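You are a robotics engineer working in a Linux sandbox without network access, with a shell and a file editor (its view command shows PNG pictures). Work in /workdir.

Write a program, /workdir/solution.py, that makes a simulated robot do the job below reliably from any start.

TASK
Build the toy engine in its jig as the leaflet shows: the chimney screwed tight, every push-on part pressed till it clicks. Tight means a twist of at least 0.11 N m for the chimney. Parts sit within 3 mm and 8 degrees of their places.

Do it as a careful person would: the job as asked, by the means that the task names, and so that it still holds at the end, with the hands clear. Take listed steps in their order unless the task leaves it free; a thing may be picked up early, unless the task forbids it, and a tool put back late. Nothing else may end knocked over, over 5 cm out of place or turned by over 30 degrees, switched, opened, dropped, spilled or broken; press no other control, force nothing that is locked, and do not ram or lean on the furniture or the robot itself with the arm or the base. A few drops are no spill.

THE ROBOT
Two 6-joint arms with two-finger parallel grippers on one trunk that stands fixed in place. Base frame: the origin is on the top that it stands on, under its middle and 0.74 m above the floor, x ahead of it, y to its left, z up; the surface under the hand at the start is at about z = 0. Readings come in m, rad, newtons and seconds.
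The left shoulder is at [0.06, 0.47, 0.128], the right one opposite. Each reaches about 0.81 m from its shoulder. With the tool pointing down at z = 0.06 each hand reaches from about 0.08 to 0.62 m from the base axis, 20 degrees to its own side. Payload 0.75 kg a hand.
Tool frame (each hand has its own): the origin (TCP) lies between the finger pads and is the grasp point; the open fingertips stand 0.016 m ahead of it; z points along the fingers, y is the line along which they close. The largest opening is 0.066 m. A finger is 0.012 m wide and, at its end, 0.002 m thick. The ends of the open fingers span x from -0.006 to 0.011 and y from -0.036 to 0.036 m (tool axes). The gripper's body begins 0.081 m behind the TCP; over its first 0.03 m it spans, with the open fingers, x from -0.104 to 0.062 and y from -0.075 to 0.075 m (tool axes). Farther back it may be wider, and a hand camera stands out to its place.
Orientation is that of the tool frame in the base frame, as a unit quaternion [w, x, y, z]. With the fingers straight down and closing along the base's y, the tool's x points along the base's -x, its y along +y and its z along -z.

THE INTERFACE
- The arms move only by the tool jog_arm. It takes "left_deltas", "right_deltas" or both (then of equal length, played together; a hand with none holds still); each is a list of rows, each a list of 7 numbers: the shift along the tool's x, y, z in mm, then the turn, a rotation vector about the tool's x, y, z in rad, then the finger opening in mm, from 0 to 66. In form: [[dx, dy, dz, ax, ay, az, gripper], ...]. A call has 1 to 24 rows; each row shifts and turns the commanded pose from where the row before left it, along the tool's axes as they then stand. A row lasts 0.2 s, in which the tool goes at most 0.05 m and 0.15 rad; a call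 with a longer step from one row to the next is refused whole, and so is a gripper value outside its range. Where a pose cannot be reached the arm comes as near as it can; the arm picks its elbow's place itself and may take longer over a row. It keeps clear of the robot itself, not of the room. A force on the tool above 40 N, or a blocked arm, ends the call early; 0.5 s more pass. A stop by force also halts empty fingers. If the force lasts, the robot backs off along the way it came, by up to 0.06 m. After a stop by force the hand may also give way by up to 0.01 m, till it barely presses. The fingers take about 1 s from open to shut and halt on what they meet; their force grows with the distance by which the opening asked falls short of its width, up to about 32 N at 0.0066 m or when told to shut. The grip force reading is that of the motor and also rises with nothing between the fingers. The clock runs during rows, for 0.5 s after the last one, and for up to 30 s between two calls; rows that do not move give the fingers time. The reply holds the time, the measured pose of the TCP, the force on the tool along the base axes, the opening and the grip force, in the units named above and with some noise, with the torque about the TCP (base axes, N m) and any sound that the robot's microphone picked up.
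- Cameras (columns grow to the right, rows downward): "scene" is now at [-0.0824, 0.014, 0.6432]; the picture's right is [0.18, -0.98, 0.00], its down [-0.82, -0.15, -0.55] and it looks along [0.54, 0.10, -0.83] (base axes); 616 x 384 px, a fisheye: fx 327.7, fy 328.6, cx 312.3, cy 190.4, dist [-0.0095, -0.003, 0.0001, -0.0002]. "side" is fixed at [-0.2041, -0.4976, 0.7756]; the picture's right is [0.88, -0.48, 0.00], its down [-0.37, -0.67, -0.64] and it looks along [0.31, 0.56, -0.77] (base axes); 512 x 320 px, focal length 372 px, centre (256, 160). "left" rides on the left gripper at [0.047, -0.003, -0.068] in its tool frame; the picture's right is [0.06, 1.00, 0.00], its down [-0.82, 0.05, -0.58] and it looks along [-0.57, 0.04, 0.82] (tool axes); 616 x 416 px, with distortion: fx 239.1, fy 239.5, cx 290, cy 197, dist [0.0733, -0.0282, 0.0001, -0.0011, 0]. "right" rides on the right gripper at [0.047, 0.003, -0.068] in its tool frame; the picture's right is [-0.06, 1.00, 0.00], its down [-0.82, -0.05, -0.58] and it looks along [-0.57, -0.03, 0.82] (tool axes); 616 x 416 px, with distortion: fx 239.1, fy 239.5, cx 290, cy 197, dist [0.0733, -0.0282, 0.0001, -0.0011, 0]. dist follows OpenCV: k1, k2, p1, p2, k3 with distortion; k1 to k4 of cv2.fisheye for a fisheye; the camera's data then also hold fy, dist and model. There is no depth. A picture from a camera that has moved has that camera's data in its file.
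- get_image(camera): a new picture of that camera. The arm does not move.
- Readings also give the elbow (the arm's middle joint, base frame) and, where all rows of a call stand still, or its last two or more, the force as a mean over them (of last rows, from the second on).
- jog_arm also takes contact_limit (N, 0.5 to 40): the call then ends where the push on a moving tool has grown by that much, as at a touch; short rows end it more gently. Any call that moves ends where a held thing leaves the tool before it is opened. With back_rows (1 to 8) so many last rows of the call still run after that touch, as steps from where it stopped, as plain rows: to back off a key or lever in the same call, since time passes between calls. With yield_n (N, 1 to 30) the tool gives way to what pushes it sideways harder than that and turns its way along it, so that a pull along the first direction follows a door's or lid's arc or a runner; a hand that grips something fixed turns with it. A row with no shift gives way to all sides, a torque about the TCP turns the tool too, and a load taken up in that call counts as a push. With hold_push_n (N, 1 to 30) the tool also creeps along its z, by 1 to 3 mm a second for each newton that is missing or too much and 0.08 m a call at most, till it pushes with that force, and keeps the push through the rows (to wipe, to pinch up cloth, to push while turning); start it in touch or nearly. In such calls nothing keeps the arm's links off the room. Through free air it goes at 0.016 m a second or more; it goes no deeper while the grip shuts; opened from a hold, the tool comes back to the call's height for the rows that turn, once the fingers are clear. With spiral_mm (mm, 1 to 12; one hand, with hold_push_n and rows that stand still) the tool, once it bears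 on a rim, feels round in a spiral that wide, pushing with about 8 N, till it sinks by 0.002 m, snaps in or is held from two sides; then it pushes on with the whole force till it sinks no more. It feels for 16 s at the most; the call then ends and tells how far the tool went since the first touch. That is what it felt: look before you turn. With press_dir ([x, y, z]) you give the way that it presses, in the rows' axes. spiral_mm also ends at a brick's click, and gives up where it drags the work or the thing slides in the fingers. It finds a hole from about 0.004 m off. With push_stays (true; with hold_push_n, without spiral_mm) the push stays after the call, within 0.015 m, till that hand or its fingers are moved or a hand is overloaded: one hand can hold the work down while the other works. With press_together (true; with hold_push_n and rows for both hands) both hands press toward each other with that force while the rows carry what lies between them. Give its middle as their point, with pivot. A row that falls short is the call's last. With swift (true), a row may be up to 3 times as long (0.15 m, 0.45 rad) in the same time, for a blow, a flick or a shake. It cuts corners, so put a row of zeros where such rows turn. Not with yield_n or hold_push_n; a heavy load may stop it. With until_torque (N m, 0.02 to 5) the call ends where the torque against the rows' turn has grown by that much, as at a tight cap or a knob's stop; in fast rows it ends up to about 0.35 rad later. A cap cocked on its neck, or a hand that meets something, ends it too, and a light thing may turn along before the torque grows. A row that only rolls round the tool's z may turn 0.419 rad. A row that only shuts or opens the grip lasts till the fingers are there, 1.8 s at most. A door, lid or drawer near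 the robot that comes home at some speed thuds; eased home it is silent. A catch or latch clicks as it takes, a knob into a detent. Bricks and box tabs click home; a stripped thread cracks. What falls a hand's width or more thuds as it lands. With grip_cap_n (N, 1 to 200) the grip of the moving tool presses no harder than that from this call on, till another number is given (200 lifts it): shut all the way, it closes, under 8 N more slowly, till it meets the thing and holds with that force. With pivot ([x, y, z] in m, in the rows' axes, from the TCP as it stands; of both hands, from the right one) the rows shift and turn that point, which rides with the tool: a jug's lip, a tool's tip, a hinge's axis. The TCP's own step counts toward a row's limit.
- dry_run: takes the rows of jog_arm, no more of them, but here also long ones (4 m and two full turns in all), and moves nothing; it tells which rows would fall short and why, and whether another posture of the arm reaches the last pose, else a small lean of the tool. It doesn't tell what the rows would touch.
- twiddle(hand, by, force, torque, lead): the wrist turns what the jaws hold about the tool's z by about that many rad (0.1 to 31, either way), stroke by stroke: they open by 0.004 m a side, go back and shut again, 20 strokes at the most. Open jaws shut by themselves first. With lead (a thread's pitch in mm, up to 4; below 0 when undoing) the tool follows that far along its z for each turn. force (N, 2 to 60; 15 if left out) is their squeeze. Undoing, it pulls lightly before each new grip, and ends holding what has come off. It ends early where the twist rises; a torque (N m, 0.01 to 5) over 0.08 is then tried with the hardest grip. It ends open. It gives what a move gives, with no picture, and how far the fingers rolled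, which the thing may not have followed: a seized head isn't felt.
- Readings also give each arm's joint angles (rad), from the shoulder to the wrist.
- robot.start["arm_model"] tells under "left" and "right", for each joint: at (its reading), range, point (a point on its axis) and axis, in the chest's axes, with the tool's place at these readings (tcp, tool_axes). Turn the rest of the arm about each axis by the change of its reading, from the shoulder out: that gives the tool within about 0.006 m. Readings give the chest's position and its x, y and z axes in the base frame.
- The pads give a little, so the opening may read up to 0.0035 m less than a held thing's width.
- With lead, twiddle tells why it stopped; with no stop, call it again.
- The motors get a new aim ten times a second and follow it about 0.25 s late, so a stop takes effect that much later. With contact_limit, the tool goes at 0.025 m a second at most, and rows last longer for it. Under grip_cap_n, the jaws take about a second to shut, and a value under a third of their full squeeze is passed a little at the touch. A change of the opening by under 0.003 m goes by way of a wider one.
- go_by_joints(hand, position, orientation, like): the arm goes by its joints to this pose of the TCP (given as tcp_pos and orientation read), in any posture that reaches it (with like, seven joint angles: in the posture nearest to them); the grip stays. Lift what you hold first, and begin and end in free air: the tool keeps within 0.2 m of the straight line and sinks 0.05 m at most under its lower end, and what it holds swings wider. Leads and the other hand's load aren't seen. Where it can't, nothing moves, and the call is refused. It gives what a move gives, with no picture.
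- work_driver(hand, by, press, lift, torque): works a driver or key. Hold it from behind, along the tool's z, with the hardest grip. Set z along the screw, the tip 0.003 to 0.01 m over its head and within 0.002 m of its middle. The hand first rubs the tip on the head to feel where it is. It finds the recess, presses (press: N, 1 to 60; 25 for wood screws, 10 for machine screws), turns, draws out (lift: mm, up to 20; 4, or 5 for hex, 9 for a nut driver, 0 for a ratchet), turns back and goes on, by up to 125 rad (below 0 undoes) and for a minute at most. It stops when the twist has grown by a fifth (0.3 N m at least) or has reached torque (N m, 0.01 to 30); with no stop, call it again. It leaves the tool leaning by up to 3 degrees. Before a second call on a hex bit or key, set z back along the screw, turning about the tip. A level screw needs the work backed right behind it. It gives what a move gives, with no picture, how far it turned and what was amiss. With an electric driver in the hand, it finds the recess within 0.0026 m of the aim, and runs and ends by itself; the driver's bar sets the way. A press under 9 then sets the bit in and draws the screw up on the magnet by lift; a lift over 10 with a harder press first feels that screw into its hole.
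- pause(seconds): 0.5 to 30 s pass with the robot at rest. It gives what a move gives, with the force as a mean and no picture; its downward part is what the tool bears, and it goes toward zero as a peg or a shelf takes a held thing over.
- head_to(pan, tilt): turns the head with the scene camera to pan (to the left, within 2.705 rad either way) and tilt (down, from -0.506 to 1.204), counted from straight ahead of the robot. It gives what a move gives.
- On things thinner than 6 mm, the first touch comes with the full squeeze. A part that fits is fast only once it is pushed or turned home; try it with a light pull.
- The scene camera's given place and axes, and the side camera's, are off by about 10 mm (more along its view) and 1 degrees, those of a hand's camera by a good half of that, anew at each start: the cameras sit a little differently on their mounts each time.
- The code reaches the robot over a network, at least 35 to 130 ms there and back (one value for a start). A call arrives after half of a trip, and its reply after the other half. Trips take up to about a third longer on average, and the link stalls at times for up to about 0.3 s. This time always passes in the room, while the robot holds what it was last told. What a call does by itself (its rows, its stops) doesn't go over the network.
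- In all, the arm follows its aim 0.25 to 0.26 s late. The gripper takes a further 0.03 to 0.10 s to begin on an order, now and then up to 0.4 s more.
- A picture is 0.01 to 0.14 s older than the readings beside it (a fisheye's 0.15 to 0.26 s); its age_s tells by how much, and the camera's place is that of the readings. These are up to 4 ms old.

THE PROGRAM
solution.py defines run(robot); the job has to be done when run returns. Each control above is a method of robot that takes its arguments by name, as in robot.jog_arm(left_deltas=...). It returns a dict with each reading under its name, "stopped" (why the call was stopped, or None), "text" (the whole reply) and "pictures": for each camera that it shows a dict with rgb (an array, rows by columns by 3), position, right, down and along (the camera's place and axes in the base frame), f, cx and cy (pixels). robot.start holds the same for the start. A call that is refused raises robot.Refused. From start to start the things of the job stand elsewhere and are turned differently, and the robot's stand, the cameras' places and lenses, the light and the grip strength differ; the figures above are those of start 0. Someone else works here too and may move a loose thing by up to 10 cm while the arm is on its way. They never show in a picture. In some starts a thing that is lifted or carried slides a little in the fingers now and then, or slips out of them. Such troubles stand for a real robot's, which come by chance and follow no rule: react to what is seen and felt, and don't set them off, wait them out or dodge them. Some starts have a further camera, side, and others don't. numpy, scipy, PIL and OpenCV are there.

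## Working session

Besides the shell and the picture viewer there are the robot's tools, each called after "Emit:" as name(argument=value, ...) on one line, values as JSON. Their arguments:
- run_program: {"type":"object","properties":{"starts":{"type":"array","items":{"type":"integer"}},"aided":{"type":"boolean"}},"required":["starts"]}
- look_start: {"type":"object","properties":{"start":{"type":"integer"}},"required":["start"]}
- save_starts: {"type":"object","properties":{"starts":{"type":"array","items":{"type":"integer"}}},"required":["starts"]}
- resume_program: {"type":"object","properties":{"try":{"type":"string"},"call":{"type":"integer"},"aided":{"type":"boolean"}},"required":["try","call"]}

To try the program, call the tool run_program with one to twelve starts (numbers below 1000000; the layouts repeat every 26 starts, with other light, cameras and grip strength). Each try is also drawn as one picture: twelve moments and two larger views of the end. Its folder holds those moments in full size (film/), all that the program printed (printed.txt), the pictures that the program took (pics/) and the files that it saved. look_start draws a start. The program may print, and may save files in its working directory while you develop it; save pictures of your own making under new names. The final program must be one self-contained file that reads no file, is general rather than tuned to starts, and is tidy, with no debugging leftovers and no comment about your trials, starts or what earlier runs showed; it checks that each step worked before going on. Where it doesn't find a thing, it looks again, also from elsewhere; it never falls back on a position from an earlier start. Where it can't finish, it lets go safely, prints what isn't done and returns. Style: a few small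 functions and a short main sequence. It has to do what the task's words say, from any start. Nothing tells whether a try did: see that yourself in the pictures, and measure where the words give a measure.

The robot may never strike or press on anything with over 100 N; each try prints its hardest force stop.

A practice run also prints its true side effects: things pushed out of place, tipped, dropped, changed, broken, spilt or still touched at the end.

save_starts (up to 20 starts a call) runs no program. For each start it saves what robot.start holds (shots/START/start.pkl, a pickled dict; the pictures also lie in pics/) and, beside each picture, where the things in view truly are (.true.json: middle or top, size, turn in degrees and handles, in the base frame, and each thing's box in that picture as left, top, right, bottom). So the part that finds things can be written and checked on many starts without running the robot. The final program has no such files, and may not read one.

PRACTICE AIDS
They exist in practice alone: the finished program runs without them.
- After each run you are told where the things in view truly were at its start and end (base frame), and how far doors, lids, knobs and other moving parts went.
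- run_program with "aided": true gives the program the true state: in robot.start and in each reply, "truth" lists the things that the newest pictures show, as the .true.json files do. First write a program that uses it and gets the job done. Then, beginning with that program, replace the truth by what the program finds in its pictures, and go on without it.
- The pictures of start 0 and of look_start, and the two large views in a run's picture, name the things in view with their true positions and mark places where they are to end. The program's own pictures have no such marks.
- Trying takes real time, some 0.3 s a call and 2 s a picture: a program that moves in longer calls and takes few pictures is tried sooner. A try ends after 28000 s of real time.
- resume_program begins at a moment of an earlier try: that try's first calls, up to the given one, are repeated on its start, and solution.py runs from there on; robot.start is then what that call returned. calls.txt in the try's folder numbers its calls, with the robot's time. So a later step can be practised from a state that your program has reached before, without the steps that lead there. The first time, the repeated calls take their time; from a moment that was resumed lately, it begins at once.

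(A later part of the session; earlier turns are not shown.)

Emit:
run_program(starts=[6,7,9,10,11,14], aided=true)

```text
start 6: the program ran to its end; ended at 1857 s after 887 calls; force stops 5, the hardest at 41 N; side effects: none; picture: runs/042_start6/film.png
truly, at the start (base frame, m): engine chassis middle [0.008, 0.172, 0.012], turned -78.0 degrees; geared wheelset middle [0.14, 0.26, 0.026], turned -90.0 degrees; plain wheelset middle [0.14, 0.312, 0.026], turned -90.0 degrees; plain wheelset middle [0.14, 0.208, 0.026], turned -90.0 degrees; engine motor middle [0.313, 0.154, 0.008], turned -96.0 degrees; ballast weight middle [0.308, 0.256, 0.011], turned -70.0 degrees; green boiler middle [0.163, -0.185, 0.025], turned -75.0 degrees; green cell middle [0.229, 0.375, 0.007], turned -51.0 degrees; red footplate middle [0.049, -0.148, 0.035], turned -109.0 degrees; chimney middle [0.234, -0.155, 0.015], turned -78.0 degrees; yellow dome middle [0.324, -0.107, 0.009], turned -52.0 degrees; headlamp middle [0.14, -0.267, 0.009], turned -66.0 degrees; blue cab middle [0.125, -0.323, 0.022], turned -62.0 degrees; cab roof middle [0.306, -0.204, 0.007], turned -50.0 degrees; coal bunker middle [0.285, -0.3, 0.012], turned -118.0 degrees; engine leaflet middle [0.482, 0.011, 0.133], turned -89.0 degrees
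truly, at the end (base frame, m): engine chassis middle [0.008, 0.172, 0.012], turned -78.0 degrees; geared wheelset middle [0.14, 0.26, 0.026], turned -90.0 degrees; plain wheelset middle [0.14, 0.312, 0.026], turned -90.0 degrees; plain wheelset middle [0.14, 0.208, 0.026], turned -90.0 degrees; engine motor middle [0.313, 0.154, 0.008], turned -96.0 degrees; ballast weight middle [0.308, 0.256, 0.011], turned -70.0 degrees; green boiler middle [0.16, -0.234, 0.019], turned 115.0 degrees; green cell middle [0.229, 0.375, 0.007], turned -51.0 degrees; red footplate middle [0.07, 0.025, 0.018], turned -102.0 degrees; chimney middle [0.136, -0.141, 0.015], turned -155.0 degrees; yellow dome middle [0.286, -0.112, 0.009], turned -117.0 degrees; headlamp middle [0.076, -0.142, 0.009], turned -90.0 degrees; blue cab middle [0.125, -0.323, 0.022], turned -62.0 degrees; cab roof middle [0.315, -0.17, 0.007], turned 90.0 degrees; coal bunker middle [0.284, -0.261, 0.012], turned -90.0 degrees; small parts carton middle [0.545, 0.48, 0.065], turned -84.0 degrees

start 7: the program ran to its end; ended at 776 s after 478 calls; force stops 0; side effects: none; picture: runs/042_start7/film.png
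truly, at the start (base frame, m): engine chassis middle [0.055, 0.147, 0.012], turned -88.0 degrees; geared wheelset middle [0.14, 0.26, 0.026], turned -90.0 degrees; plain wheelset middle [0.14, 0.312, 0.026], turned -90.0 degrees; plain wheelset middle [0.14, 0.208, 0.026], turned -90.0 degrees; engine motor middle [0.314, 0.15, 0.008], turned -74.0 degrees; ballast weight middle [0.289, 0.254, 0.011], turned -102.0 degrees; green boiler middle [0.136, -0.166, 0.025], turned -86.0 degrees; green cell middle [0.162, 0.377, 0.007], turned -76.0 degrees; red footplate middle [0.045, -0.206, 0.035], turned -101.0 degrees; chimney middle [0.342, -0.066, 0.015], turned -87.0 degrees; yellow dome middle [0.249, -0.067, 0.009], turned -59.0 degrees; headlamp middle [0.271, -0.199, 0.009], turned -95.0 degrees; blue cab middle [0.136, -0.333, 0.022], turned -100.0 degrees; cab roof middle [0.288, -0.13, 0.007], turned -92.0 degrees; coal bunker middle [0.366, -0.184, 0.012], turned -111.0 degrees; engine leaflet middle [0.51, 0.079, 0.133], turned -94.0 degrees
truly, at the end (base frame, m): engine chassis middle [0.045, 0.188, 0.012], turned -90.0 degrees; geared wheelset middle [0.285, 0.209, 0.018], turned 90.0 degrees; plain wheelset middle [0.254, 0.3, 0.018], turned -90.0 degrees; plain wheelset middle [0.136, 0.149, 0.018], turned 90.0 degrees; engine motor middle [0.315, 0.15, 0.008], turned -90.0 degrees; ballast weight middle [0.285, 0.24, 0.011], turned -105.0 degrees; green boiler middle [0.136, -0.166, 0.025], turned -86.0 degrees; green cell middle [0.218, 0.081, 0.008], turned -93.0 degrees; red footplate middle [0.045, -0.206, 0.035], turned -101.0 degrees; chimney middle [0.342, -0.066, 0.015], turned -87.0 degrees; yellow dome middle [0.249, -0.067, 0.009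], turned -59.0 degrees; headlamp middle [0.271, -0.199, 0.009], turned -95.0 degrees; blue cab middle [0.136, -0.333, 0.022], turned -100.0 degrees; cab roof middle [0.288, -0.13, 0.007], turned -92.0 degrees; coal bunker middle [0.366, -0.184, 0.012], turned -111.0 degrees; small parts carton middle [0.555, -0.51, 0.065], turned -93.0 degrees

start 9: the program ran to its end; ended at 779 s after 469 calls; force stops 0; side effects: none; picture: runs/042_start9/film.png
truly, at the start (base frame, m): engine chassis middle [-0.004, 0.175, 0.012], turned -91.0 degrees; geared wheelset middle [0.14, 0.26, 0.026], turned -90.0 degrees; plain wheelset middle [0.14, 0.312, 0.026], turned -90.0 degrees; plain wheelset middle [0.14, 0.208, 0.026], turned -90.0 degrees; engine motor middle [0.325, 0.07, 0.008], turned -96.0 degrees; ballast weight middle [0.317, 0.223, 0.011], turned -107.0 degrees; green boiler middle [0.137, -0.174, 0.025], turned -106.0 degrees; green cell middle [0.371, 0.23, 0.007], turned -69.0 degrees; red footplate middle [0.024, -0.175, 0.035], turned -93.0 degrees; chimney middle [0.243, -0.026, 0.015], turned -61.0 degrees; yellow dome middle [0.286, -0.096, 0.009], turned -63.0 degrees; headlamp middle [0.255, -0.255, 0.009], turned -67.0 degrees; blue cab middle [0.164, -0.296, 0.022], turned -121.0 degrees; cab roof middle [0.34, -0.159, 0.007], turned -92.0 degrees; coal bunker middle [0.329, -0.283, 0.012], turned -117.0 degrees; engine leaflet middle [0.509, 0.008, 0.133], turned -93.0 degrees
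truly, at the end (base frame, m): engine chassis middle [0.047, 0.219, 0.012], turned -117.0 degrees; geared wheelset middle [0.225, 0.3, 0.018], turned -90.0 degrees; plain wheelset middle [0.315, 0.268, 0.018], turned -90.0 degrees; plain wheelset middle [0.284, 0.148, 0.018], turned 90.0 degrees; engine motor middle [0.075, 0.15, 0.008], turned -69.0 degrees; ballast weight middle [0.339, 0.214, 0.011], turned 5.0 degrees; green boiler middle [0.137, -0.174, 0.025], turned -106.0 degrees; green cell middle [0.224, 0.241, 0.007], turned -90.0 degrees; red footplate middle [0.024, -0.175, 0.035], turned -93.0 degrees; chimney middle [0.243, -0.026, 0.015], turned -61.0 degrees; yellow dome middle [0.286, -0.096, 0.009], turned -63.0 degrees; headlamp middle [0.255, -0.255, 0.009], turned -67.0 degrees; blue cab middle [0.164, -0.296, 0.022], turned -121.0 degrees; cab roof middle [0.34, -0.159, 0.007], turned -92.0 degrees; coal bunker middle [0.329, -0.283, 0.012], turned -117.0 degrees; small parts carton middle [0.555, -0.51, 0.065], turned -93.0 degrees

start 10: the program ran to its end; ended at 1232 s after 690 calls; force stops 1, the hardest at 43 N; side effects: none; picture: runs/042_start10/film.png
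truly, at the start (base frame, m): engine chassis middle [0.047, 0.294, 0.012], turned -82.0 degrees; geared wheelset middle [0.14, 0.26, 0.026], turned -90.0 degrees; plain wheelset middle [0.14, 0.312, 0.026], turned -90.0 degrees; plain wheelset middle [0.14, 0.208, 0.026], turned -90.0 degrees; engine motor middle [0.273, 0.142, 0.008], turned -88.0 degrees; ballast weight middle [0.2, 0.229, 0.011], turned -86.0 degrees; green boiler middle [0.078, -0.092, 0.025], turned -84.0 degrees; green cell middle [0.174, 0.382, 0.007], turned -69.0 degrees; red footplate middle [0.048, -0.258, 0.035], turned -98.0 degrees; chimney middle [0.259, -0.061, 0.015], turned -75.0 degrees; yellow dome middle [0.239, -0.143, 0.009], turned -98.0 degrees; headlamp middle [0.227, -0.226, 0.009], turned -118.0 degrees; blue cab middle [0.195, -0.326, 0.022], turned -115.0 degrees; cab roof middle [0.339, -0.187, 0.007], turned -94.0 degrees; coal bunker middle [0.158, -0.139, 0.012], turned -109.0 degrees; engine leaflet middle [0.453, 0.097, 0.133], turned -74.0 degrees
truly, at the end (base frame, m): engine chassis middle [0.047, 0.294, 0.012], turned -82.0 degrees; geared wheelset middle [0.14, 0.26, 0.026], turned -90.0 degrees; plain wheelset middle [0.14, 0.312, 0.026], turned -90.0 degrees; plain wheelset middle [0.14, 0.208, 0.026], turned -90.0 degrees; engine motor middle [0.273, 0.142, 0.008], turned -88.0 degrees; ballast weight middle [0.2, 0.229, 0.011], turned -86.0 degrees; green boiler middle [0.073, -0.095, 0.025], turned -78.0 degrees; green cell middle [0.174, 0.382, 0.007], turned -69.0 degrees; red footplate middle [0.11, -0.021, 0.018], turned -79.0 degrees; chimney middle [0.312, -0.065, 0.01], turned -66.0 degrees; yellow dome middle [0.226, -0.17, 0.009],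 turned 6.0 degrees; headlamp middle [0.288, -0.256, 0.009], turned -90.0 degrees; blue cab middle [0.196, -0.232, 0.022], turned -90.0 degrees; cab roof middle [0.315, -0.171, 0.007], turned 90.0 degrees; coal bunker middle [0.167, -0.139, 0.012], turned -91.0 degrees; small parts carton middle [0.545, 0.48, 0.065], turned -84.0 degrees

start 11: the program ran to its end; ended at 360 s after 589 calls; force stops 0; side effects: loco wheels is still touched; picture: runs/042_start11/film.png
truly, at the start (base frame, m): engine chassis middle [0.006, 0.245, 0.012], turned -95.0 degrees; geared wheelset middle [0.14, 0.26, 0.026], turned -90.0 degrees; plain wheelset middle [0.14, 0.312, 0.026], turned -90.0 degrees; plain wheelset middle [0.14, 0.208, 0.026], turned -90.0 degrees; engine motor middle [0.341, 0.102, 0.008], turned -71.0 degrees; ballast weight middle [0.307, 0.258, 0.011], turned -81.0 degrees; green boiler middle [0.142, -0.161, 0.025], turned -90.0 degrees; green cell middle [0.376, 0.307, 0.007], turned -113.0 degrees; red footplate middle [0.055, -0.235, 0.035], turned -96.0 degrees; chimney middle [0.313, -0.077, 0.015], turned -88.0 degrees; yellow dome middle [0.241, -0.071, 0.009], turned -69.0 degrees; headlamp middle [0.204, -0.271, 0.009], turned -68.0 degrees; blue cab middle [0.2, -0.348, 0.022], turned -98.0 degrees; cab roof middle [0.307, -0.152, 0.007], turned -55.0 degrees; coal bunker middle [0.284, -0.236, 0.012], turned -65.0 degrees; engine leaflet middle [0.502, 0.036, 0.133], turned -98.0 degrees
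truly, at the end (base frame, m): engine chassis middle [0.006, 0.245, 0.012], turned -95.0 degrees; geared wheelset middle [0.14, 0.26, 0.026], turned -90.0 degrees; plain wheelset middle [0.14, 0.312, 0.026], turned -90.0 degrees; plain wheelset middle [0.067, 0.016, 0.019], turned -145.0 degrees; engine motor middle [0.341, 0.102, 0.008], turned -71.0 degrees; ballast weight middle [0.307, 0.258, 0.011], turned -81.0 degrees; green boiler middle [0.142, -0.161, 0.025], turned -90.0 degrees; green cell middle [0.376, 0.307, 0.007], turned -113.0 degrees; red footplate middle [0.055, -0.235, 0.035], turned -96.0 degrees; chimney middle [0.313, -0.077, 0.015], turned -88.0 degrees; yellow dome middle [0.241, -0.071, 0.009], turned -69.0 degrees; headlamp middle [0.204, -0.271, 0.009], turned -68.0 degrees; blue cab middle [0.2, -0.348, 0.022], turned -98.0 degrees; cab roof middle [0.307, -0.152, 0.007], turned -55.0 degrees; coal bunker middle [0.284, -0.236, 0.012], turned -65.0 degrees; small parts carton middle [0.555, -0.51, 0.065], turned -93.0 degrees

start 14: the program ran to its end; ended at 1048 s after 582 calls; force stops 0; side effects: loco chimney is still touched; picture: runs/042_start14/film.png
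truly, at the start (base frame, m): engine chassis middle [0.057, 0.303, 0.012], turned -102.0 degrees; geared wheelset middle [0.14, 0.26, 0.026], turned -90.0 degrees; plain wheelset middle [0.14, 0.312, 0.026], turned -90.0 degrees; plain wheelset middle [0.14, 0.208, 0.026], turned -90.0 degrees; engine motor middle [0.266, 0.066, 0.008], turned -129.0 degrees; ballast weight middle [0.232, 0.246, 0.011], turned -85.0 degrees; green boiler middle [0.132, -0.183, 0.025], turned -85.0 degrees; green cell middle [0.293, 0.342, 0.007], turned -76.0 degrees; red footplate middle [0.009, -0.206, 0.035], turned -91.0 degrees; chimney middle [0.226, -0.125, 0.015], turned -58.0 degrees; yellow dome middle [0.211, -0.198, 0.009], turned -105.0 degrees; headlamp middle [0.304, -0.217, 0.009], turned -65.0 degrees; blue cab middle [0.274, -0.328, 0.022], turned -62.0 degrees; cab roof middle [0.286, -0.158, 0.007], turned -89.0 degrees; coal bunker middle [0.172, -0.27, 0.012], turned -120.0 degrees; engine leaflet middle [0.458, -0.053, 0.133], turned -88.0 degrees
truly, at the end (base frame, m): engine chassis middle [0.057, 0.303, 0.012], turned -102.0 degrees; geared wheelset middle [0.14, 0.26, 0.026], turned -90.0 degrees; plain wheelset middle [0.14, 0.312, 0.026], turned -90.0 degrees; plain wheelset middle [0.14, 0.208, 0.026], turned -90.0 degrees; engine motor middle [0.27, 0.069, 0.008], turned -125.0 degrees; ballast weight middle [0.232, 0.246, 0.011], turned -85.0 degrees; green boiler middle [0.136, -0.201, 0.025], turned -90.0 degrees; green cell middle [0.293, 0.342, 0.007], turned -76.0 degrees; red footplate middle [0.047, -0.172, 0.035], turned -90.0 degrees; chimney middle [0.038, -0.058, 0.012], turned -70.0 degrees; yellow dome middle [0.196, -0.2, 0.009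], turned -17.0 degrees; headlamp middle [0.317, -0.226, 0.009], turned -90.0 degrees; blue cab middle [0.274, -0.328, 0.022], turned -62.0 degrees; cab roof middle [0.286, -0.166, 0.007], turned -89.0 degrees; coal bunker middle [0.226, -0.26, 0.012], turned -90.0 degrees; small parts carton middle [0.545, 0.48, 0.065], turned -84.0 degrees
```

```bash
cd /workdir; for d in runs/042*; do echo == $d; grep -E "PART|FALL|FOUND|TRUTH|RECOVERED|GAVEUP|TROUBLE|END" $d/log.txt | cut -c1-170; done
```

```text
== runs/042_start10
[68] PART footplate real 230 cpu 50
[84] FALL footplate [ 141.68 -39.86 91.87 16.44 0.44 -103.45]
[86] TROUBLE footplate let fall
[106] FOUND footplate 0.22 [113.66 -35.39 48.26 139.05 -94.56 22.57]
[106] TRUTH footplate calls 15 err [-4.64 0.46 -0.76] z [-0.046, 0.075] tilt 161 est 162
[106] TROUBLE footplate the hand cannot get at it
[117] FOUND footplate 0.25 [113.2 -34. 47.35 138.62 -94.15 23.74]
[117] TRUTH footplate calls 6 err [-4.45 -0.47 -0.03] z [-0.046, 0.075] tilt 161 est 161
[117] TROUBLE footplate the hand cannot get at it
[128] FOUND footplate 0.25 [116.88 -41.54 19.56 -10.11 -15.32 -67.94]
[128] TRUTH footplate calls 6 err [ -0.01 -12.87 -37.26] z [-0.046, 0.075] tilt 161 est 17
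[138] TROUBLE footplate the fingers missed it
[150] FOUND footplate 0.26 [117. -41.6 20.43 -9.99 -15.36 -67.94]
[150] TRUTH footplate calls 7 err [ -0.08 -12.77 -38.14] z [-0.046, 0.075] tilt 161 est 17
[161] TROUBLE footplate the fingers missed it
[161] GAVEUP footplate
[166] PART headlamp real 596 cpu 157
[187] FALL headlamp [ 197.18 -120.71 86.3 6.41 -37.23 -90.41]
[189] TROUBLE headlamp let fall
[200] FOUND headlamp 0.32 [ 238.78 -106.16 6.3 9.96 89.6 -9.96]
[200] TRUTH headlamp calls 6 err [-4.55 -1.86 0.1 ] z [0.0, 0.012] tilt 90 est 90
[245] TROUBLE headlamp it is not where it seemed to be
[256] FOUND headlamp 0.5 [ 322.86 -259.27 18. -124.9 -129.62 -0. ]
[256] TRUTH headlamp calls 6 err [-6.84 -2.13 -0.01] z [0.0, 0.018] tilt 180 est 180
[285] FOUND headlamp 0.52 [ 324.51 -257.31 7. 69.26 -69.32 -69.32]
[285] TRUTH headlamp calls 6 err [-6.52 -2.3 -0. ] z [0.0, 0.014] tilt 90 est 90
[320] RECOVERED headlamp troubles 1 calls 154 ( [-5.22, 0.99, -2.32] , 1, -90.0  2 -89
[331] PART chimney real 1009 cpu 237
[346] FALL chimney [ 271.58 -55.63 31.72 26.25 -10.15 -106.81]
[348] TROUBLE chimney let fall
[359] FOUND chimney 0.6 [264.12 -58.84 0.02 0. 0. -80.24]
[359] TRUTH chimney calls 6 err [-4.12 -2.16 0.53] z [0.0, 0.029] tilt 0 est 0
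[371] RECOVERED chimney troubles 0 calls 40 ( [-3.79, -2.79, 0.32] , 1, -98.0  2 -86
[382] PART roof real 1112 cpu 254
[396] FALL roof [ 295.49 -114.31 76.02 0.74 -0.14 -91.93]
[398] TROUBLE roof let fall
[409] FOUND roof 0.58 [ 371.68 -144.22 14.3 -156.73 -88.51 -0. ]
[409] TRUTH roof calls 6 err [-4.68 -3.78 -0.15] z [-0.001, 0.015] tilt 178 est 180
[437] FOUND roof 0.82 [ 320.11 -151.23 0. 0. 0. -84.97]
[437] TRUTH roof calls 6 err [-5.11 -1.77 -0.15] z [0.0, 0.015] tilt 0 est 0
[449] RECOVERED roof troubles 0 calls 67 ( [-4.48, -3.83, 1.08] , 0, 94.0  0 -85
[460] PART dome real 1278 cpu 281
[474] FALL dome [ 235.04 -136.67 73.85 -24.86 10.26 -70.98]
[476] TROUBLE dome let fall
[487] FOUND dome 0.31 [ 197. -136.25 9.4 63.22 77.97 77.97]
[487] TRUTH dome calls 6 err [-4.79 -1.61 -0.4 ] z [-0.002, 0.021] tilt 90 est 90
[523] RECOVERED dome troubles 0 calls 63 ( [-4.94, -2.31, -0.03] , 1, 8.0  0 -88
[534] PART bunker real 1439 cpu 301
[551] FALL bunker [ 160.16 -128.31 53.19 -0.21 3.11 -115.02]
[553] TROUBLE bunker let fall
[564] FOUND bunker 0.33 [ 159.02 -127.12 0. -0. -0. -104.16]
[564] TRUTH bunker calls 6 err [-5.02 -0.88 0.15] z [0.0, 0.024] tilt 0 est 0
[572] TROUBLE bunker stopped in row 3 (right hand : the force on the tool passed its limit at 43 N (the readings are from after the stop ; the commanded pose is now the m
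[583] FOUND bunker 0.36 [ 158.99 -127.18 0. -0. -0. -104.13]
[583] TRUTH bunker calls 6 err [-4.99 -0.82 0.15] z [0.0, 0.024] tilt 0 est 0
[594] RECOVERED bunker troubles 1 calls 60 ( [-4.59, -1.48, 0.05] , 0, -105.0  5 -104
[605] PART cab real 1571 cpu 333
[621] FALL cab [182.5 -6.06 93.65 0.24 -0.46 -94.07]
[623] TROUBLE cab let fall
[643] FOUND cab 0.3 [287.29 63.8 17.56 25.59 -87.54 25.66]
[643] TRUTH cab calls 15 err [-2.86 -1.97 1.51] z [0.0, 0.038] tilt 90 est 90
[679] RECOVERED cab troubles 0 calls 74 ( [-6.02, -2.19, 1.56] , 0, -91.0  0 -90
[690] END real 1768 cpu 383 sim 1231 mem 475
== runs/042_start11
[68] PART wheelset real 226 cpu 50
[84] FALL wheelset [153.24 103.35 79.77 28.9 25.15 -75.32]
[86] TROUBLE wheelset let fall
[97] FOUND wheelset 0.27 [ 69.27 17.89 18.9 -0. -0. -144.72]
[97] TRUTH wheelset calls 6 err [-4.27 -0.89 -0.9 ] z [-0.008, 0.044] tilt 40 est 0
[153] TROUBLE wheelset out of reach
[154] TROUBLE wheelset out of reach
[155] TROUBLE wheelset out of reach
[156] TROUBLE wheelset out of reach
[156] GAVEUP wheelset
[157] PART geared wheelset real 380 cpu 73
[229] TROUBLE geared wheelset the hand cannot get at it
[230] TROUBLE geared wheelset out of reach
[231] TROUBLE geared wheelset out of reach
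[232] TROUBLE geared wheelset out of reach
[233] TROUBLE geared wheelset out of reach
[233] GAVEUP geared wheelset
[234] PART motor real 532 cpu 96
[306] TROUBLE motor the hand cannot get at it
[307] TROUBLE motor out of reach
[308] TROUBLE motor out of reach
[309] TROUBLE motor out of reach
[310] TROUBLE motor out of reach
[310] GAVEUP motor
[311] PART weight real 638 cpu 116
[383] TROUBLE weight the hand cannot get at it
[384] TROUBLE weight out of reach
[385] TROUBLE weight out of reach
[386] TROUBLE weight out of reach
[387] TROUBLE weight out of reach
[387] GAVEUP weight
[388] PART wheelset real 734 cpu 134
[460] TROUBLE wheelset the hand cannot get at it
[461] TROUBLE wheelset out of reach
[462] TROUBLE wheelset out of reach
[463] TROUBLE wheelset out of reach
[464] TROUBLE wheelset out of reach
[464] GAVEUP wheelset
[465] PART chassis real 853 cpu 153
[507] TROUBLE chassis the hand cannot get at it
[508] TROUBLE chassis out of reach
[509] TROUBLE chassis out of reach
[510] TROUBLE chassis out of reach
[511] TROUBLE chassis out of reach
[511] GAVEUP chassis
[512] PART cell real 913 cpu 166
[584] TROUBLE cell the hand cannot get at it
[585] TROUBLE cell out of reach
[586] TROUBLE cell out of reach
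[587] TROUBLE cell out of reach
[588] TROUBLE cell out of reach
[588] GAVEUP cell
[589] END real 997 cpu 185 sim 360 mem 288
== runs/042_start14
[68] PART bunker real 229 cpu 51
[74] TROUBLE bunker it has been moved
[85] FOUND bunker 0.25 [ 265.19 -250.66 0. 0. 0. 63.37]
[85] TRUTH bunker calls 6 err [-2.19 -0.34 0.15] z [0.0, 0.024] tilt 0 est 0
[102] FALL bunker [ 228.9 -128.84 76.52 2.26 3.83 129.88]
[104] TROUBLE bunker let fall
[116] FOUND bunker 0.37 [ 241.02 -183.02 11.4 -62.1 -73.59 -62.1 ]
[116] TRUTH bunker calls 7 err [-5.02 -0.67 0.6 ] z [0.0, 0.023] tilt 90 est 90
[145] FOUND bunker 0.5 [ 199.44 -290.06 11.4 -68.91 -69.52 -68.91]
[145] TRUTH bunker calls 6 err [-3.34 -0.79 0.6 ] z [0.0, 0.023] tilt 90 est 90
[175] FOUND bunker 0.5 [ 230.3 -257.52 0. -0. -0. -91.1 ]
[175] TRUTH bunker calls 7 err [-3.3 -0.48 0.15] z [0.0, 0.024] tilt 0 est 0
[187] RECOVERED bunker troubles 1 calls 119 ( [-4.05, -0.47, 0.57] , 0, -91.0  0 -92
[198] PART dome real 637 cpu 139
[212] FALL dome [170.03 0.24 124. 0.07 0.07 -90.42]
[214] TROUBLE dome let fall
[271] FOUND dome 0.17 [170.38 -4.91 23.39 -26.92 -33.27 -85.29]
[271] TRUTH dome calls 52 err [-6.74 -1.68 0.6 ] z [0.022, 0.04] tilt 0 est 39
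[310] RECOVERED dome troubles 0 calls 112 ( [-4.18, -0.19, -1.68] , 0, -20.0  1 -93
[321] PART footplate real 973 cpu 225
[338] FALL footplate [ 40.87 -171.31 105.21 7.5 -0.28 -85.16]
[340] TROUBLE footplate let fall
[351] FOUND footplate 0.61 [ 42.72 -173.14 0. 0. 0. -80.94]
[351] TRUTH footplate calls 6 err [-4.72 -1.86 0.75] z [0.0, 0.069] tilt 0 est 0
[362] RECOVERED footplate troubles 0 calls 41 ( [-5.42, -2.79, 1.08] , 0, -80.0  1 -80
[373] PART headlamp real 1081 cpu 246
[390] FALL headlamp [ 308.05 -219.52 33.46 -0.43 -0.2 -63.75]
[392] TROUBLE headlamp let fall
[403] FOUND headlamp 0.42 [ 308.09 -216.49 0.02 0. 0. -65.33]
[403] TRUTH headlamp calls 6 err [-4.26 -0.15 -0.01] z [0.0, 0.018] tilt 0 est 0
[415] RECOVERED headlamp troubles 0 calls 42 ( [-4.1 , 2.9 , -3.85] , 0, -64.0  1 -65
[426] PART roof real 1208 cpu 268
[441] FALL roof [193.36 14.85 109.51 -0.38 -0.12 -89.83]
[443] TROUBLE roof let fall
[454] FOUND roof 0.29 [232.56 24.84 0. 0. 0. -81.84]
[454] TRUTH roof calls 6 err [-6.56 2.16 0.85] z [-0.004, 0.021] tilt 169 est 0
[472] RECOVERED roof troubles 0 calls 46 ( [-7.71, 3.68, -0.48] , 171, -79.0  9 -79
[483] PART boiler real 1322 cpu 286
[497] FALL boiler [ 138.11 -182.11 46.3 -0.53 -0.44 -84.72]
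[499] TROUBLE boiler let fall
[510] FOUND boiler 0.27 [ 141.53 -183.03 0. 0. 0. -76.4 ]
[510] TRUTH boiler calls 6 err [-4.53 -0.97 0.65] z [0.0, 0.049] tilt 0 est 0
[522] RECOVERED boiler troubles 0 calls 39 ( [-4.64, -1.03, 0.45] , 0, -76.0  0 -76
[533] PART chimney real 1440 cpu 313
[549] FALL chimney [176.09 -41.17 121.45 -0.12 0.19 -90.08]
[551] TROUBLE chimney let fall
[562] FOUND chimney 0.43 [ 67.59 -55.64 9.25 70.37 -55.83 -61.7 ]
[562] TRUTH chimney calls 6 err [-7.59 -1.09 -0.69] z [-0.007, 0.028] tilt 84 est 84
[578] TROUBLE chimney out of reach
[579] TROUBLE chimney out of reach
[580] TROUBLE chimney out of reach
[581] TROUBLE chimney out of reach
[581] GAVEUP chimney
[582] END real 1515 cpu 328 sim 1048 mem 514
== runs/042_start6
[68] PART dome real 242 cpu 50
[83] FALL dome [ 317.7 -108.02 46.94 -5.63 14.99 -91.52]
[85] TROUBLE dome let fall
[96] FOUND dome 0.35 [272.97 -83.83 0.02 0. 0. -31.05]
[96] TRUTH dome calls 6 err [ 2.03 -0.17 -0.01] z [-0.002, 0.021] tilt 90 est 0
[106] RECOVERED dome troubles 0 calls 38 ( [ 1.18, -0.14, 0.21] , 90, -120.0  3 -91
[117] PART roof real 383 cpu 72
[132] FALL roof [227.49 1.31 117.42 15.63 -4.45 -58.85]
[134] TROUBLE roof let fall
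[145] FOUND roof 0.3 [226.66 -1.81 0. 0. 0. -51.71]
[145] TRUTH roof calls 6 err [1.34 0.81 3.85] z [-0.001, 0.022] tilt 8 est 0
[164] RECOVERED roof troubles 0 calls 47 ( [-1.01, 3.28, -0.43] , 8, -50.0  8 130
[176] PART boiler real 522 cpu 98
[191] FALL boiler [178.81 -96.23 113.97 42.45 6.18 -92.86]
[193] TROUBLE boiler let fall
[213] FOUND boiler 0.24 [ 119.85 -247.46 10.74 45.84 68.64 96.24]
[213] TRUTH boiler calls 15 err [0.91 1.51 0.41] z [-0.006, 0.044] tilt 72 est 71
[224] TROUBLE boiler stopped in row 4 (right hand : the force on the tool passed its limit at 40 N (the readings are from after the stop ; the commanded pose is now the m
[236] FOUND boiler 0.24 [ 119.72 -247.47 10.95 46.08 69.15 95.93]
[236] TRUTH boiler calls 7 err [0.97 1.49 0.41] z [-0.006, 0.044] tilt 72 est 72
[248] TROUBLE boiler stopped in row 4 (right hand : the force on the tool passed its limit at 41 N (the readings are from after the stop ; the commanded pose is now the m
[260] FOUND boiler 0.24 [ 119.92 -247.18 11.07 46.05 69.05 95.97]
[260] TRUTH boiler calls 7 err [0.78 1.21 0.25] z [-0.006, 0.044] tilt 72 est 72
[272] TROUBLE boiler stopped in row 4 (right hand : the force on the tool passed its limit at 41 N (the readings are from after the stop ; the commanded pose is now the m
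[284] FOUND boiler 0.24 [ 119.78 -247.45 10.91 45.84 68.77 96.14]
[284] TRUTH boiler calls 7 err [0.97 1.49 0.28] z [-0.006, 0.044] tilt 72 est 71
[296] TROUBLE boiler stopped in row 4 (right hand : the force on the tool passed its limit at 40 N (the readings are from after the stop ; the commanded pose is now the m
[296] GAVEUP boiler
[301] PART chimney real 910 cpu 218
[317] FALL chimney [ 205.62 -110.9 67.02 -0.23 -0.47 -91. ]
[319] TROUBLE chimney let fall
[330] FOUND chimney 0.34 [ 194.07 -111.45 9.25 60.08 -72.38 -79.98]
[330] TRUTH chimney calls 6 err [ 0.06 1.8 -0.69] z [-0.005, 0.025] tilt 84 est 84
[360] FOUND chimney 0.37 [ 159.82 -139.22 9.25 63.68 -67.19 -74.25]
[360] TRUTH chimney calls 7 err [ 0.53 1.45 -0.69] z [-0.007, 0.027] tilt 82 est 84
[396] RECOVERED chimney troubles 0 calls 95 ( [ 0.44, 1.74, -0.58] , 1, -155.0  1 -90
[407] PART footplate real 1170 cpu 260
[421] FALL footplate [147.8 -6.73 92.81 -0.67 -0.25 -92.49]
[423] TROUBLE footplate let fall
[443] FOUND footplate 0.24 [ 86.15 25.64 45.81 -130.21 -98.6 35.76]
[443] TRUTH footplate calls 15 err [-0.41 1.98 2.5 ] z [-0.044, 0.08] tilt 148 est 152
[449] TROUBLE footplate the hand cannot get at it
[460] FOUND footplate 0.28 [ 73.01 24.44 24.83 -31.9 21.92 -103.05]
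[460] TRUTH footplate calls 6 err [-21.9 -0.19 -35.39] z [-0.044, 0.08] tilt 148 est 33
[473] TROUBLE footplate the fingers missed it
[484] FOUND footplate 0.26 [ 72.86 23.83 23.82 -31.7 20.58 -102.93]
[484] TRUTH footplate calls 6 err [-21.34 -0.09 -34.64] z [-0.044, 0.08] tilt 148 est 33
[498] TROUBLE footplate the fingers missed it
[509] FOUND footplate 0.28 [ 72.57 24.29 23.16 -30.74 20.32 -103.1 ]
[509] TRUTH footplate calls 6 err [-20.64 -0.38 -34.23] z [-0.044, 0.08] tilt 148 est 32
[518] TROUBLE footplate the fingers missed it
[518] GAVEUP footplate
[523] PART bunker real 1453 cpu 338
[537] FALL bunker [ 281.77 -293.34 30.59 -0.65 -0.68 -117.69]
[539] TROUBLE bunker let fall
[550] FOUND bunker 0.44 [ 282.85 -294.6 0. -0. -0. -117.88]
[550] TRUTH bunker calls 6 err [0.15 2.6 0.15] z [0.0, 0.024] tilt 0 est 0
[561] RECOVERED bunker troubles 0 calls 38 ( [0.28, 1.69, 0.9 ] , 0, -118.0  0 -118
[572] PART headlamp real 1535 cpu 354
[602] FOUND headlamp 0.2 [ 115.45 -269.34 7. 72.98 -63.18 -63.18]
[602] TRUTH headlamp calls 26 err [ 0.39 1.02 -0. ] z [0.0, 0.014] tilt 90 est 90
[606] TROUBLE headlamp out of reach
[658] FOUND headlamp 0.13 [ 105.43 -271.32 0.02 0. 0. -81.44]
[658] TRUTH headlamp calls 47 err [ 1.51 1.72 -2.01] z [0.0, 0.014] tilt 90 est 0
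[670] TROUBLE headlamp stopped in row 4 (right hand : the force on the tool passed its limit at 40 N (the readings are from after the stop ; the commanded pose is now the
[727] FOUND headlamp 0.13 [ 122.89 -269.44 7. 71.61 -65.53 -65.53]
[727] TRUTH headlamp calls 52 err [ 1.03 1.63 -0. ] z [0.0, 0.014] tilt 90 est 90
[731] TROUBLE headlamp out of reach
[783] FOUND headlamp 0.14 [ 122.88 -269.6 7. 71.43 -65.83 -65.83]
[783] TRUTH headlamp calls 47 err [ 1.05 1.73 -0. ] z [0.0, 0.014] tilt 90 est 90
[824] FALL headlamp [ 106.6 -158.21 65.7 0.69 12.54 -85.38]
[826] TROUBLE headlamp let fall
[837] FOUND headlamp 0.28 [ 51.03 -128.27 7. -49.25 93.92 -93.92]
[837] TRUTH headlamp calls 6 err [ 0.8 0.71 -0. ] z [0.0, 0.014] tilt 90 est 90
[865] FOUND headlamp 0.53 [ 75.85 -142.55 0.02 -0. -0. -91.19]
[865] TRUTH headlamp calls 6 err [ 0.16 0.95 -0.01] z [0.0, 0.018] tilt 0 est 0
[876] RECOVERED headlamp troubles 3 calls 304 ( [ 1.07, 0.89, -0.47] , 0, -91.0  1 -91
[887] END real 2579 cpu 760 sim 1856 mem 938
== runs/042_start7
[68] PART chassis real 236 cpu 51
[82] FALL chassis [ 65.19 124.55 101.03 -0.13 0.34 -88.7 ]
[84] TROUBLE chassis let fall
[95] FOUND chassis 0.38 [ 65.49 125. 0. 0. 0. -88.25]
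[95] TRUTH chassis calls 6 err [0.7 1.5 0.5] z [0.0, 0.023] tilt 0 est 0
[106] RECOVERED chassis troubles 0 calls 38 ( [ 1.83, 2.94, -0.74] , 0, -88.0  0 -88
[117] PART weight real 396 cpu 80
[134] FALL weight [ 275.01 229.93 57.09 4.4 10.15 -116.53]
[136] TROUBLE weight let fall
[147] FOUND weight 0.35 [283.46 246.76 0. 0. 0. -25.98]
[147] TRUTH weight calls 6 err [0.54 1.24 0. ] z [0.0, 0.022] tilt 90 est 0
[158] RECOVERED weight troubles 0 calls 41 ( [1.4 , 1.24, 0.43] , 90, -55.0  2 -116
[169] PART cell real 514 cpu 102
[184] FALL cell [166.05 17.31 58.92 18.86 -25.76 -84.27]
[186] TROUBLE cell let fall
[197] FOUND cell 0.3 [175.62 15.74 22.33 6.63 -6.4 -99.61]
[197] TRUTH cell calls 6 err [1.26 1.61 0.73] z [0.02, 0.039] tilt 69 est 8
[211] RECOVERED cell troubles 0 calls 42 ( [ 1.93, 2.49, -0.44] , 68, -100.0  4 -100
[222] PART wheelset real 617 cpu 116
[237] FALL wheelset [145.45 233.62 104.84 40.48 11.73 -86.49]
[239] TROUBLE wheelset let fall
[259] FOUND wheelset 0.42 [239.74 227.59 18.9 -0. -0. -94.74]
[259] TRUTH wheelset calls 15 err [ 0.26 1.41 -0.9 ] z [-0.002, 0.039] tilt 173 est 0
[292] RECOVERED wheelset troubles 0 calls 70 ( [1.13, 2.81, 0.23] , 172, -91.0  1 -91
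[303] PART motor real 775 cpu 145
[318] FALL motor [292.48 140.27 40.91 1.35 4.21 -97.86]
[320] TROUBLE motor let fall
[331] FOUND motor 0.34 [294.74 141.05 -0.1 -0. -0. -91.21]
[331] TRUTH motor calls 6 err [1.27 2.45 0.55] z [0.0, 0.015] tilt 0 est 0
[342] RECOVERED motor troubles 0 calls 39 ( [ 1.06, 2.82, -0.48] , 1, -91.0  1 -91
[353] PART geared wheelset real 880 cpu 163
[367] FALL geared wheelset [152.72 140.84 84.51 -0.12 0.27 -90.75]
[369] TROUBLE geared wheelset let fall
[380] FOUND geared wheelset 0.35 [171.86 157.38 18.9 0. 0. -60.77]
[380] TRUTH geared wheelset calls 6 err [ 1.14 1.62 -0.9 ] z [0.0, 0.037] tilt 1 est 0
[391] RECOVERED geared wheelset troubles 0 calls 38 ( [ 0.95, 2.56, -0.1 ] , 1, -61.0  7 -61
[403] PART wheelset real 984 cpu 179
[418] FALL wheelset [145.73 126.91 72.36 0.29 0.29 -90.56]
[420] TROUBLE wheelset let fall
[431] FOUND wheelset 0.37 [ 99.28 162.87 18.9 -0. -0. -124.97]
[431] TRUTH wheelset calls 6 err [ 0.72 1.13 -0.9 ] z [-0.006, 0.043] tilt 118 est 0
[466] RECOVERED wheelset troubles 0 calls 63 ( [ 1.59, 2.82, -0.25] , 113, -90.0  0 -90
[478] END real 1155 cpu 200 sim 776 mem 418
== runs/042_start9
[68] PART wheelset real 225 cpu 48
[83] FALL wheelset [142.24 207.88 63.12 19.17 -49.15 -59.6 ]
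[85] TROUBLE wheelset let fall
[96] FOUND wheelset 0.26 [181.56 157.61 18.9 0. 0. -55.08]
[96] TRUTH wheelset calls 6 err [ 1.44 -1.61 -0.9 ] z [-0.006, 0.043] tilt 157 est 0
[110] RECOVERED wheelset troubles 0 calls 42 ( [ 0.83, -0.57, -0.9 ] , 157, 126.0  25 -54
[121] PART cell real 367 cpu 68
[136] FALL cell [161.44 20.59 77.54 -0.17 0.04 -90.13]
[138] TROUBLE cell let fall
[149] FOUND cell 0.33 [160.75 20.63 21.61 -2.32 3.33 -90.25]
[149] TRUTH cell calls 6 err [ 0.81 -0.15 1.39] z [0.022, 0.037] tilt 0 est 4
[160] RECOVERED cell troubles 0 calls 39 ( [ 1.3 , 0.41, -0.3 ] , 0, -90.0  3 -89
[171] PART weight real 475 cpu 85
[187] FALL weight [ 197.94 41.98 81.38 -37.6 12.86 -101.28]
[189] TROUBLE weight let fall
[200] FOUND weight 0.3 [223.11 36.89 0. 0. 0. -52.36]
[200] TRUTH weight calls 6 err [0.89 0.11 0. ] z [0.0, 0.022] tilt 90 est 0
[214] RECOVERED weight troubles 0 calls 43 ( [ 0.15, -0.36, -0.39] , 90, 14.0  1 -52
[225] PART wheelset real 587 cpu 102
[242] FALL wheelset [150.78 112.56 104.92 -64.49 19.67 -85.01]
[244] TROUBLE wheelset let fall
[264] FOUND wheelset 0.27 [ 45.86 213.78 18.9 0. 0. -13.48]
[264] TRUTH wheelset calls 15 err [ 1.14 0.22 -0.9 ] z [-0.008, 0.044] tilt 44 est 0
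[275] RECOVERED wheelset troubles 0 calls 50 ( [ 0.86, -0.56, -0.27] , 44, -13.0  1 -13
[286] PART motor real 716 cpu 128
[300] FALL motor [228.73 75.34 55.05 0.23 0.19 -91.52]
[302] TROUBLE motor let fall
[313] FOUND motor 0.32 [229.94 76.53 -0.1 0. 0. -83.85]
[313] TRUTH motor calls 6 err [ 1. -0.03 0.55] z [0.0, 0.015] tilt 0 est 0
[324] RECOVERED motor troubles 0 calls 38 ( [ 1.09, 0.92, -0.01] , 1, -83.0  1 -83
[335] PART chassis real 816 cpu 148
[350] FALL chassis [ 159.38 14.03 104.42 -32.1 -11.36 -105.47]
[352] TROUBLE chassis let fall
[372] FOUND chassis 0.26 [ 134.44 -2.29 18.15 18.16 -9.53 -123.53]
[372] TRUTH chassis calls 15 err [ 1.34 -0.05 0.77] z [0.0, 0.062] tilt 17 est 17
[385] RECOVERED chassis troubles 0 calls 50 ( [ 1.59, 0.3 , -0.49] , 16, -123.0  15 -123
[396] PART geared wheelset real 991 cpu 193
[412] FALL geared wheelset [156.08 117.97 95.93 -34.66 -14.51 -86.39]
[414] TROUBLE geared wheelset let fall
[444] FOUND geared wheelset 0.42 [ 79.53 63.89 18.9 -0. -0. -100.66]
[444] TRUTH geared wheelset calls 25 err [ 0.47 -0.89 -0.9 ] z [0.0, 0.037] tilt 91 est 0
[458] RECOVERED geared wheelset troubles 0 calls 62 ( [ 1.24, 0.73, -0.9 ] , 92, -94.0  6 -100
[469] END real 1167 cpu 234 sim 778 mem 462
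```

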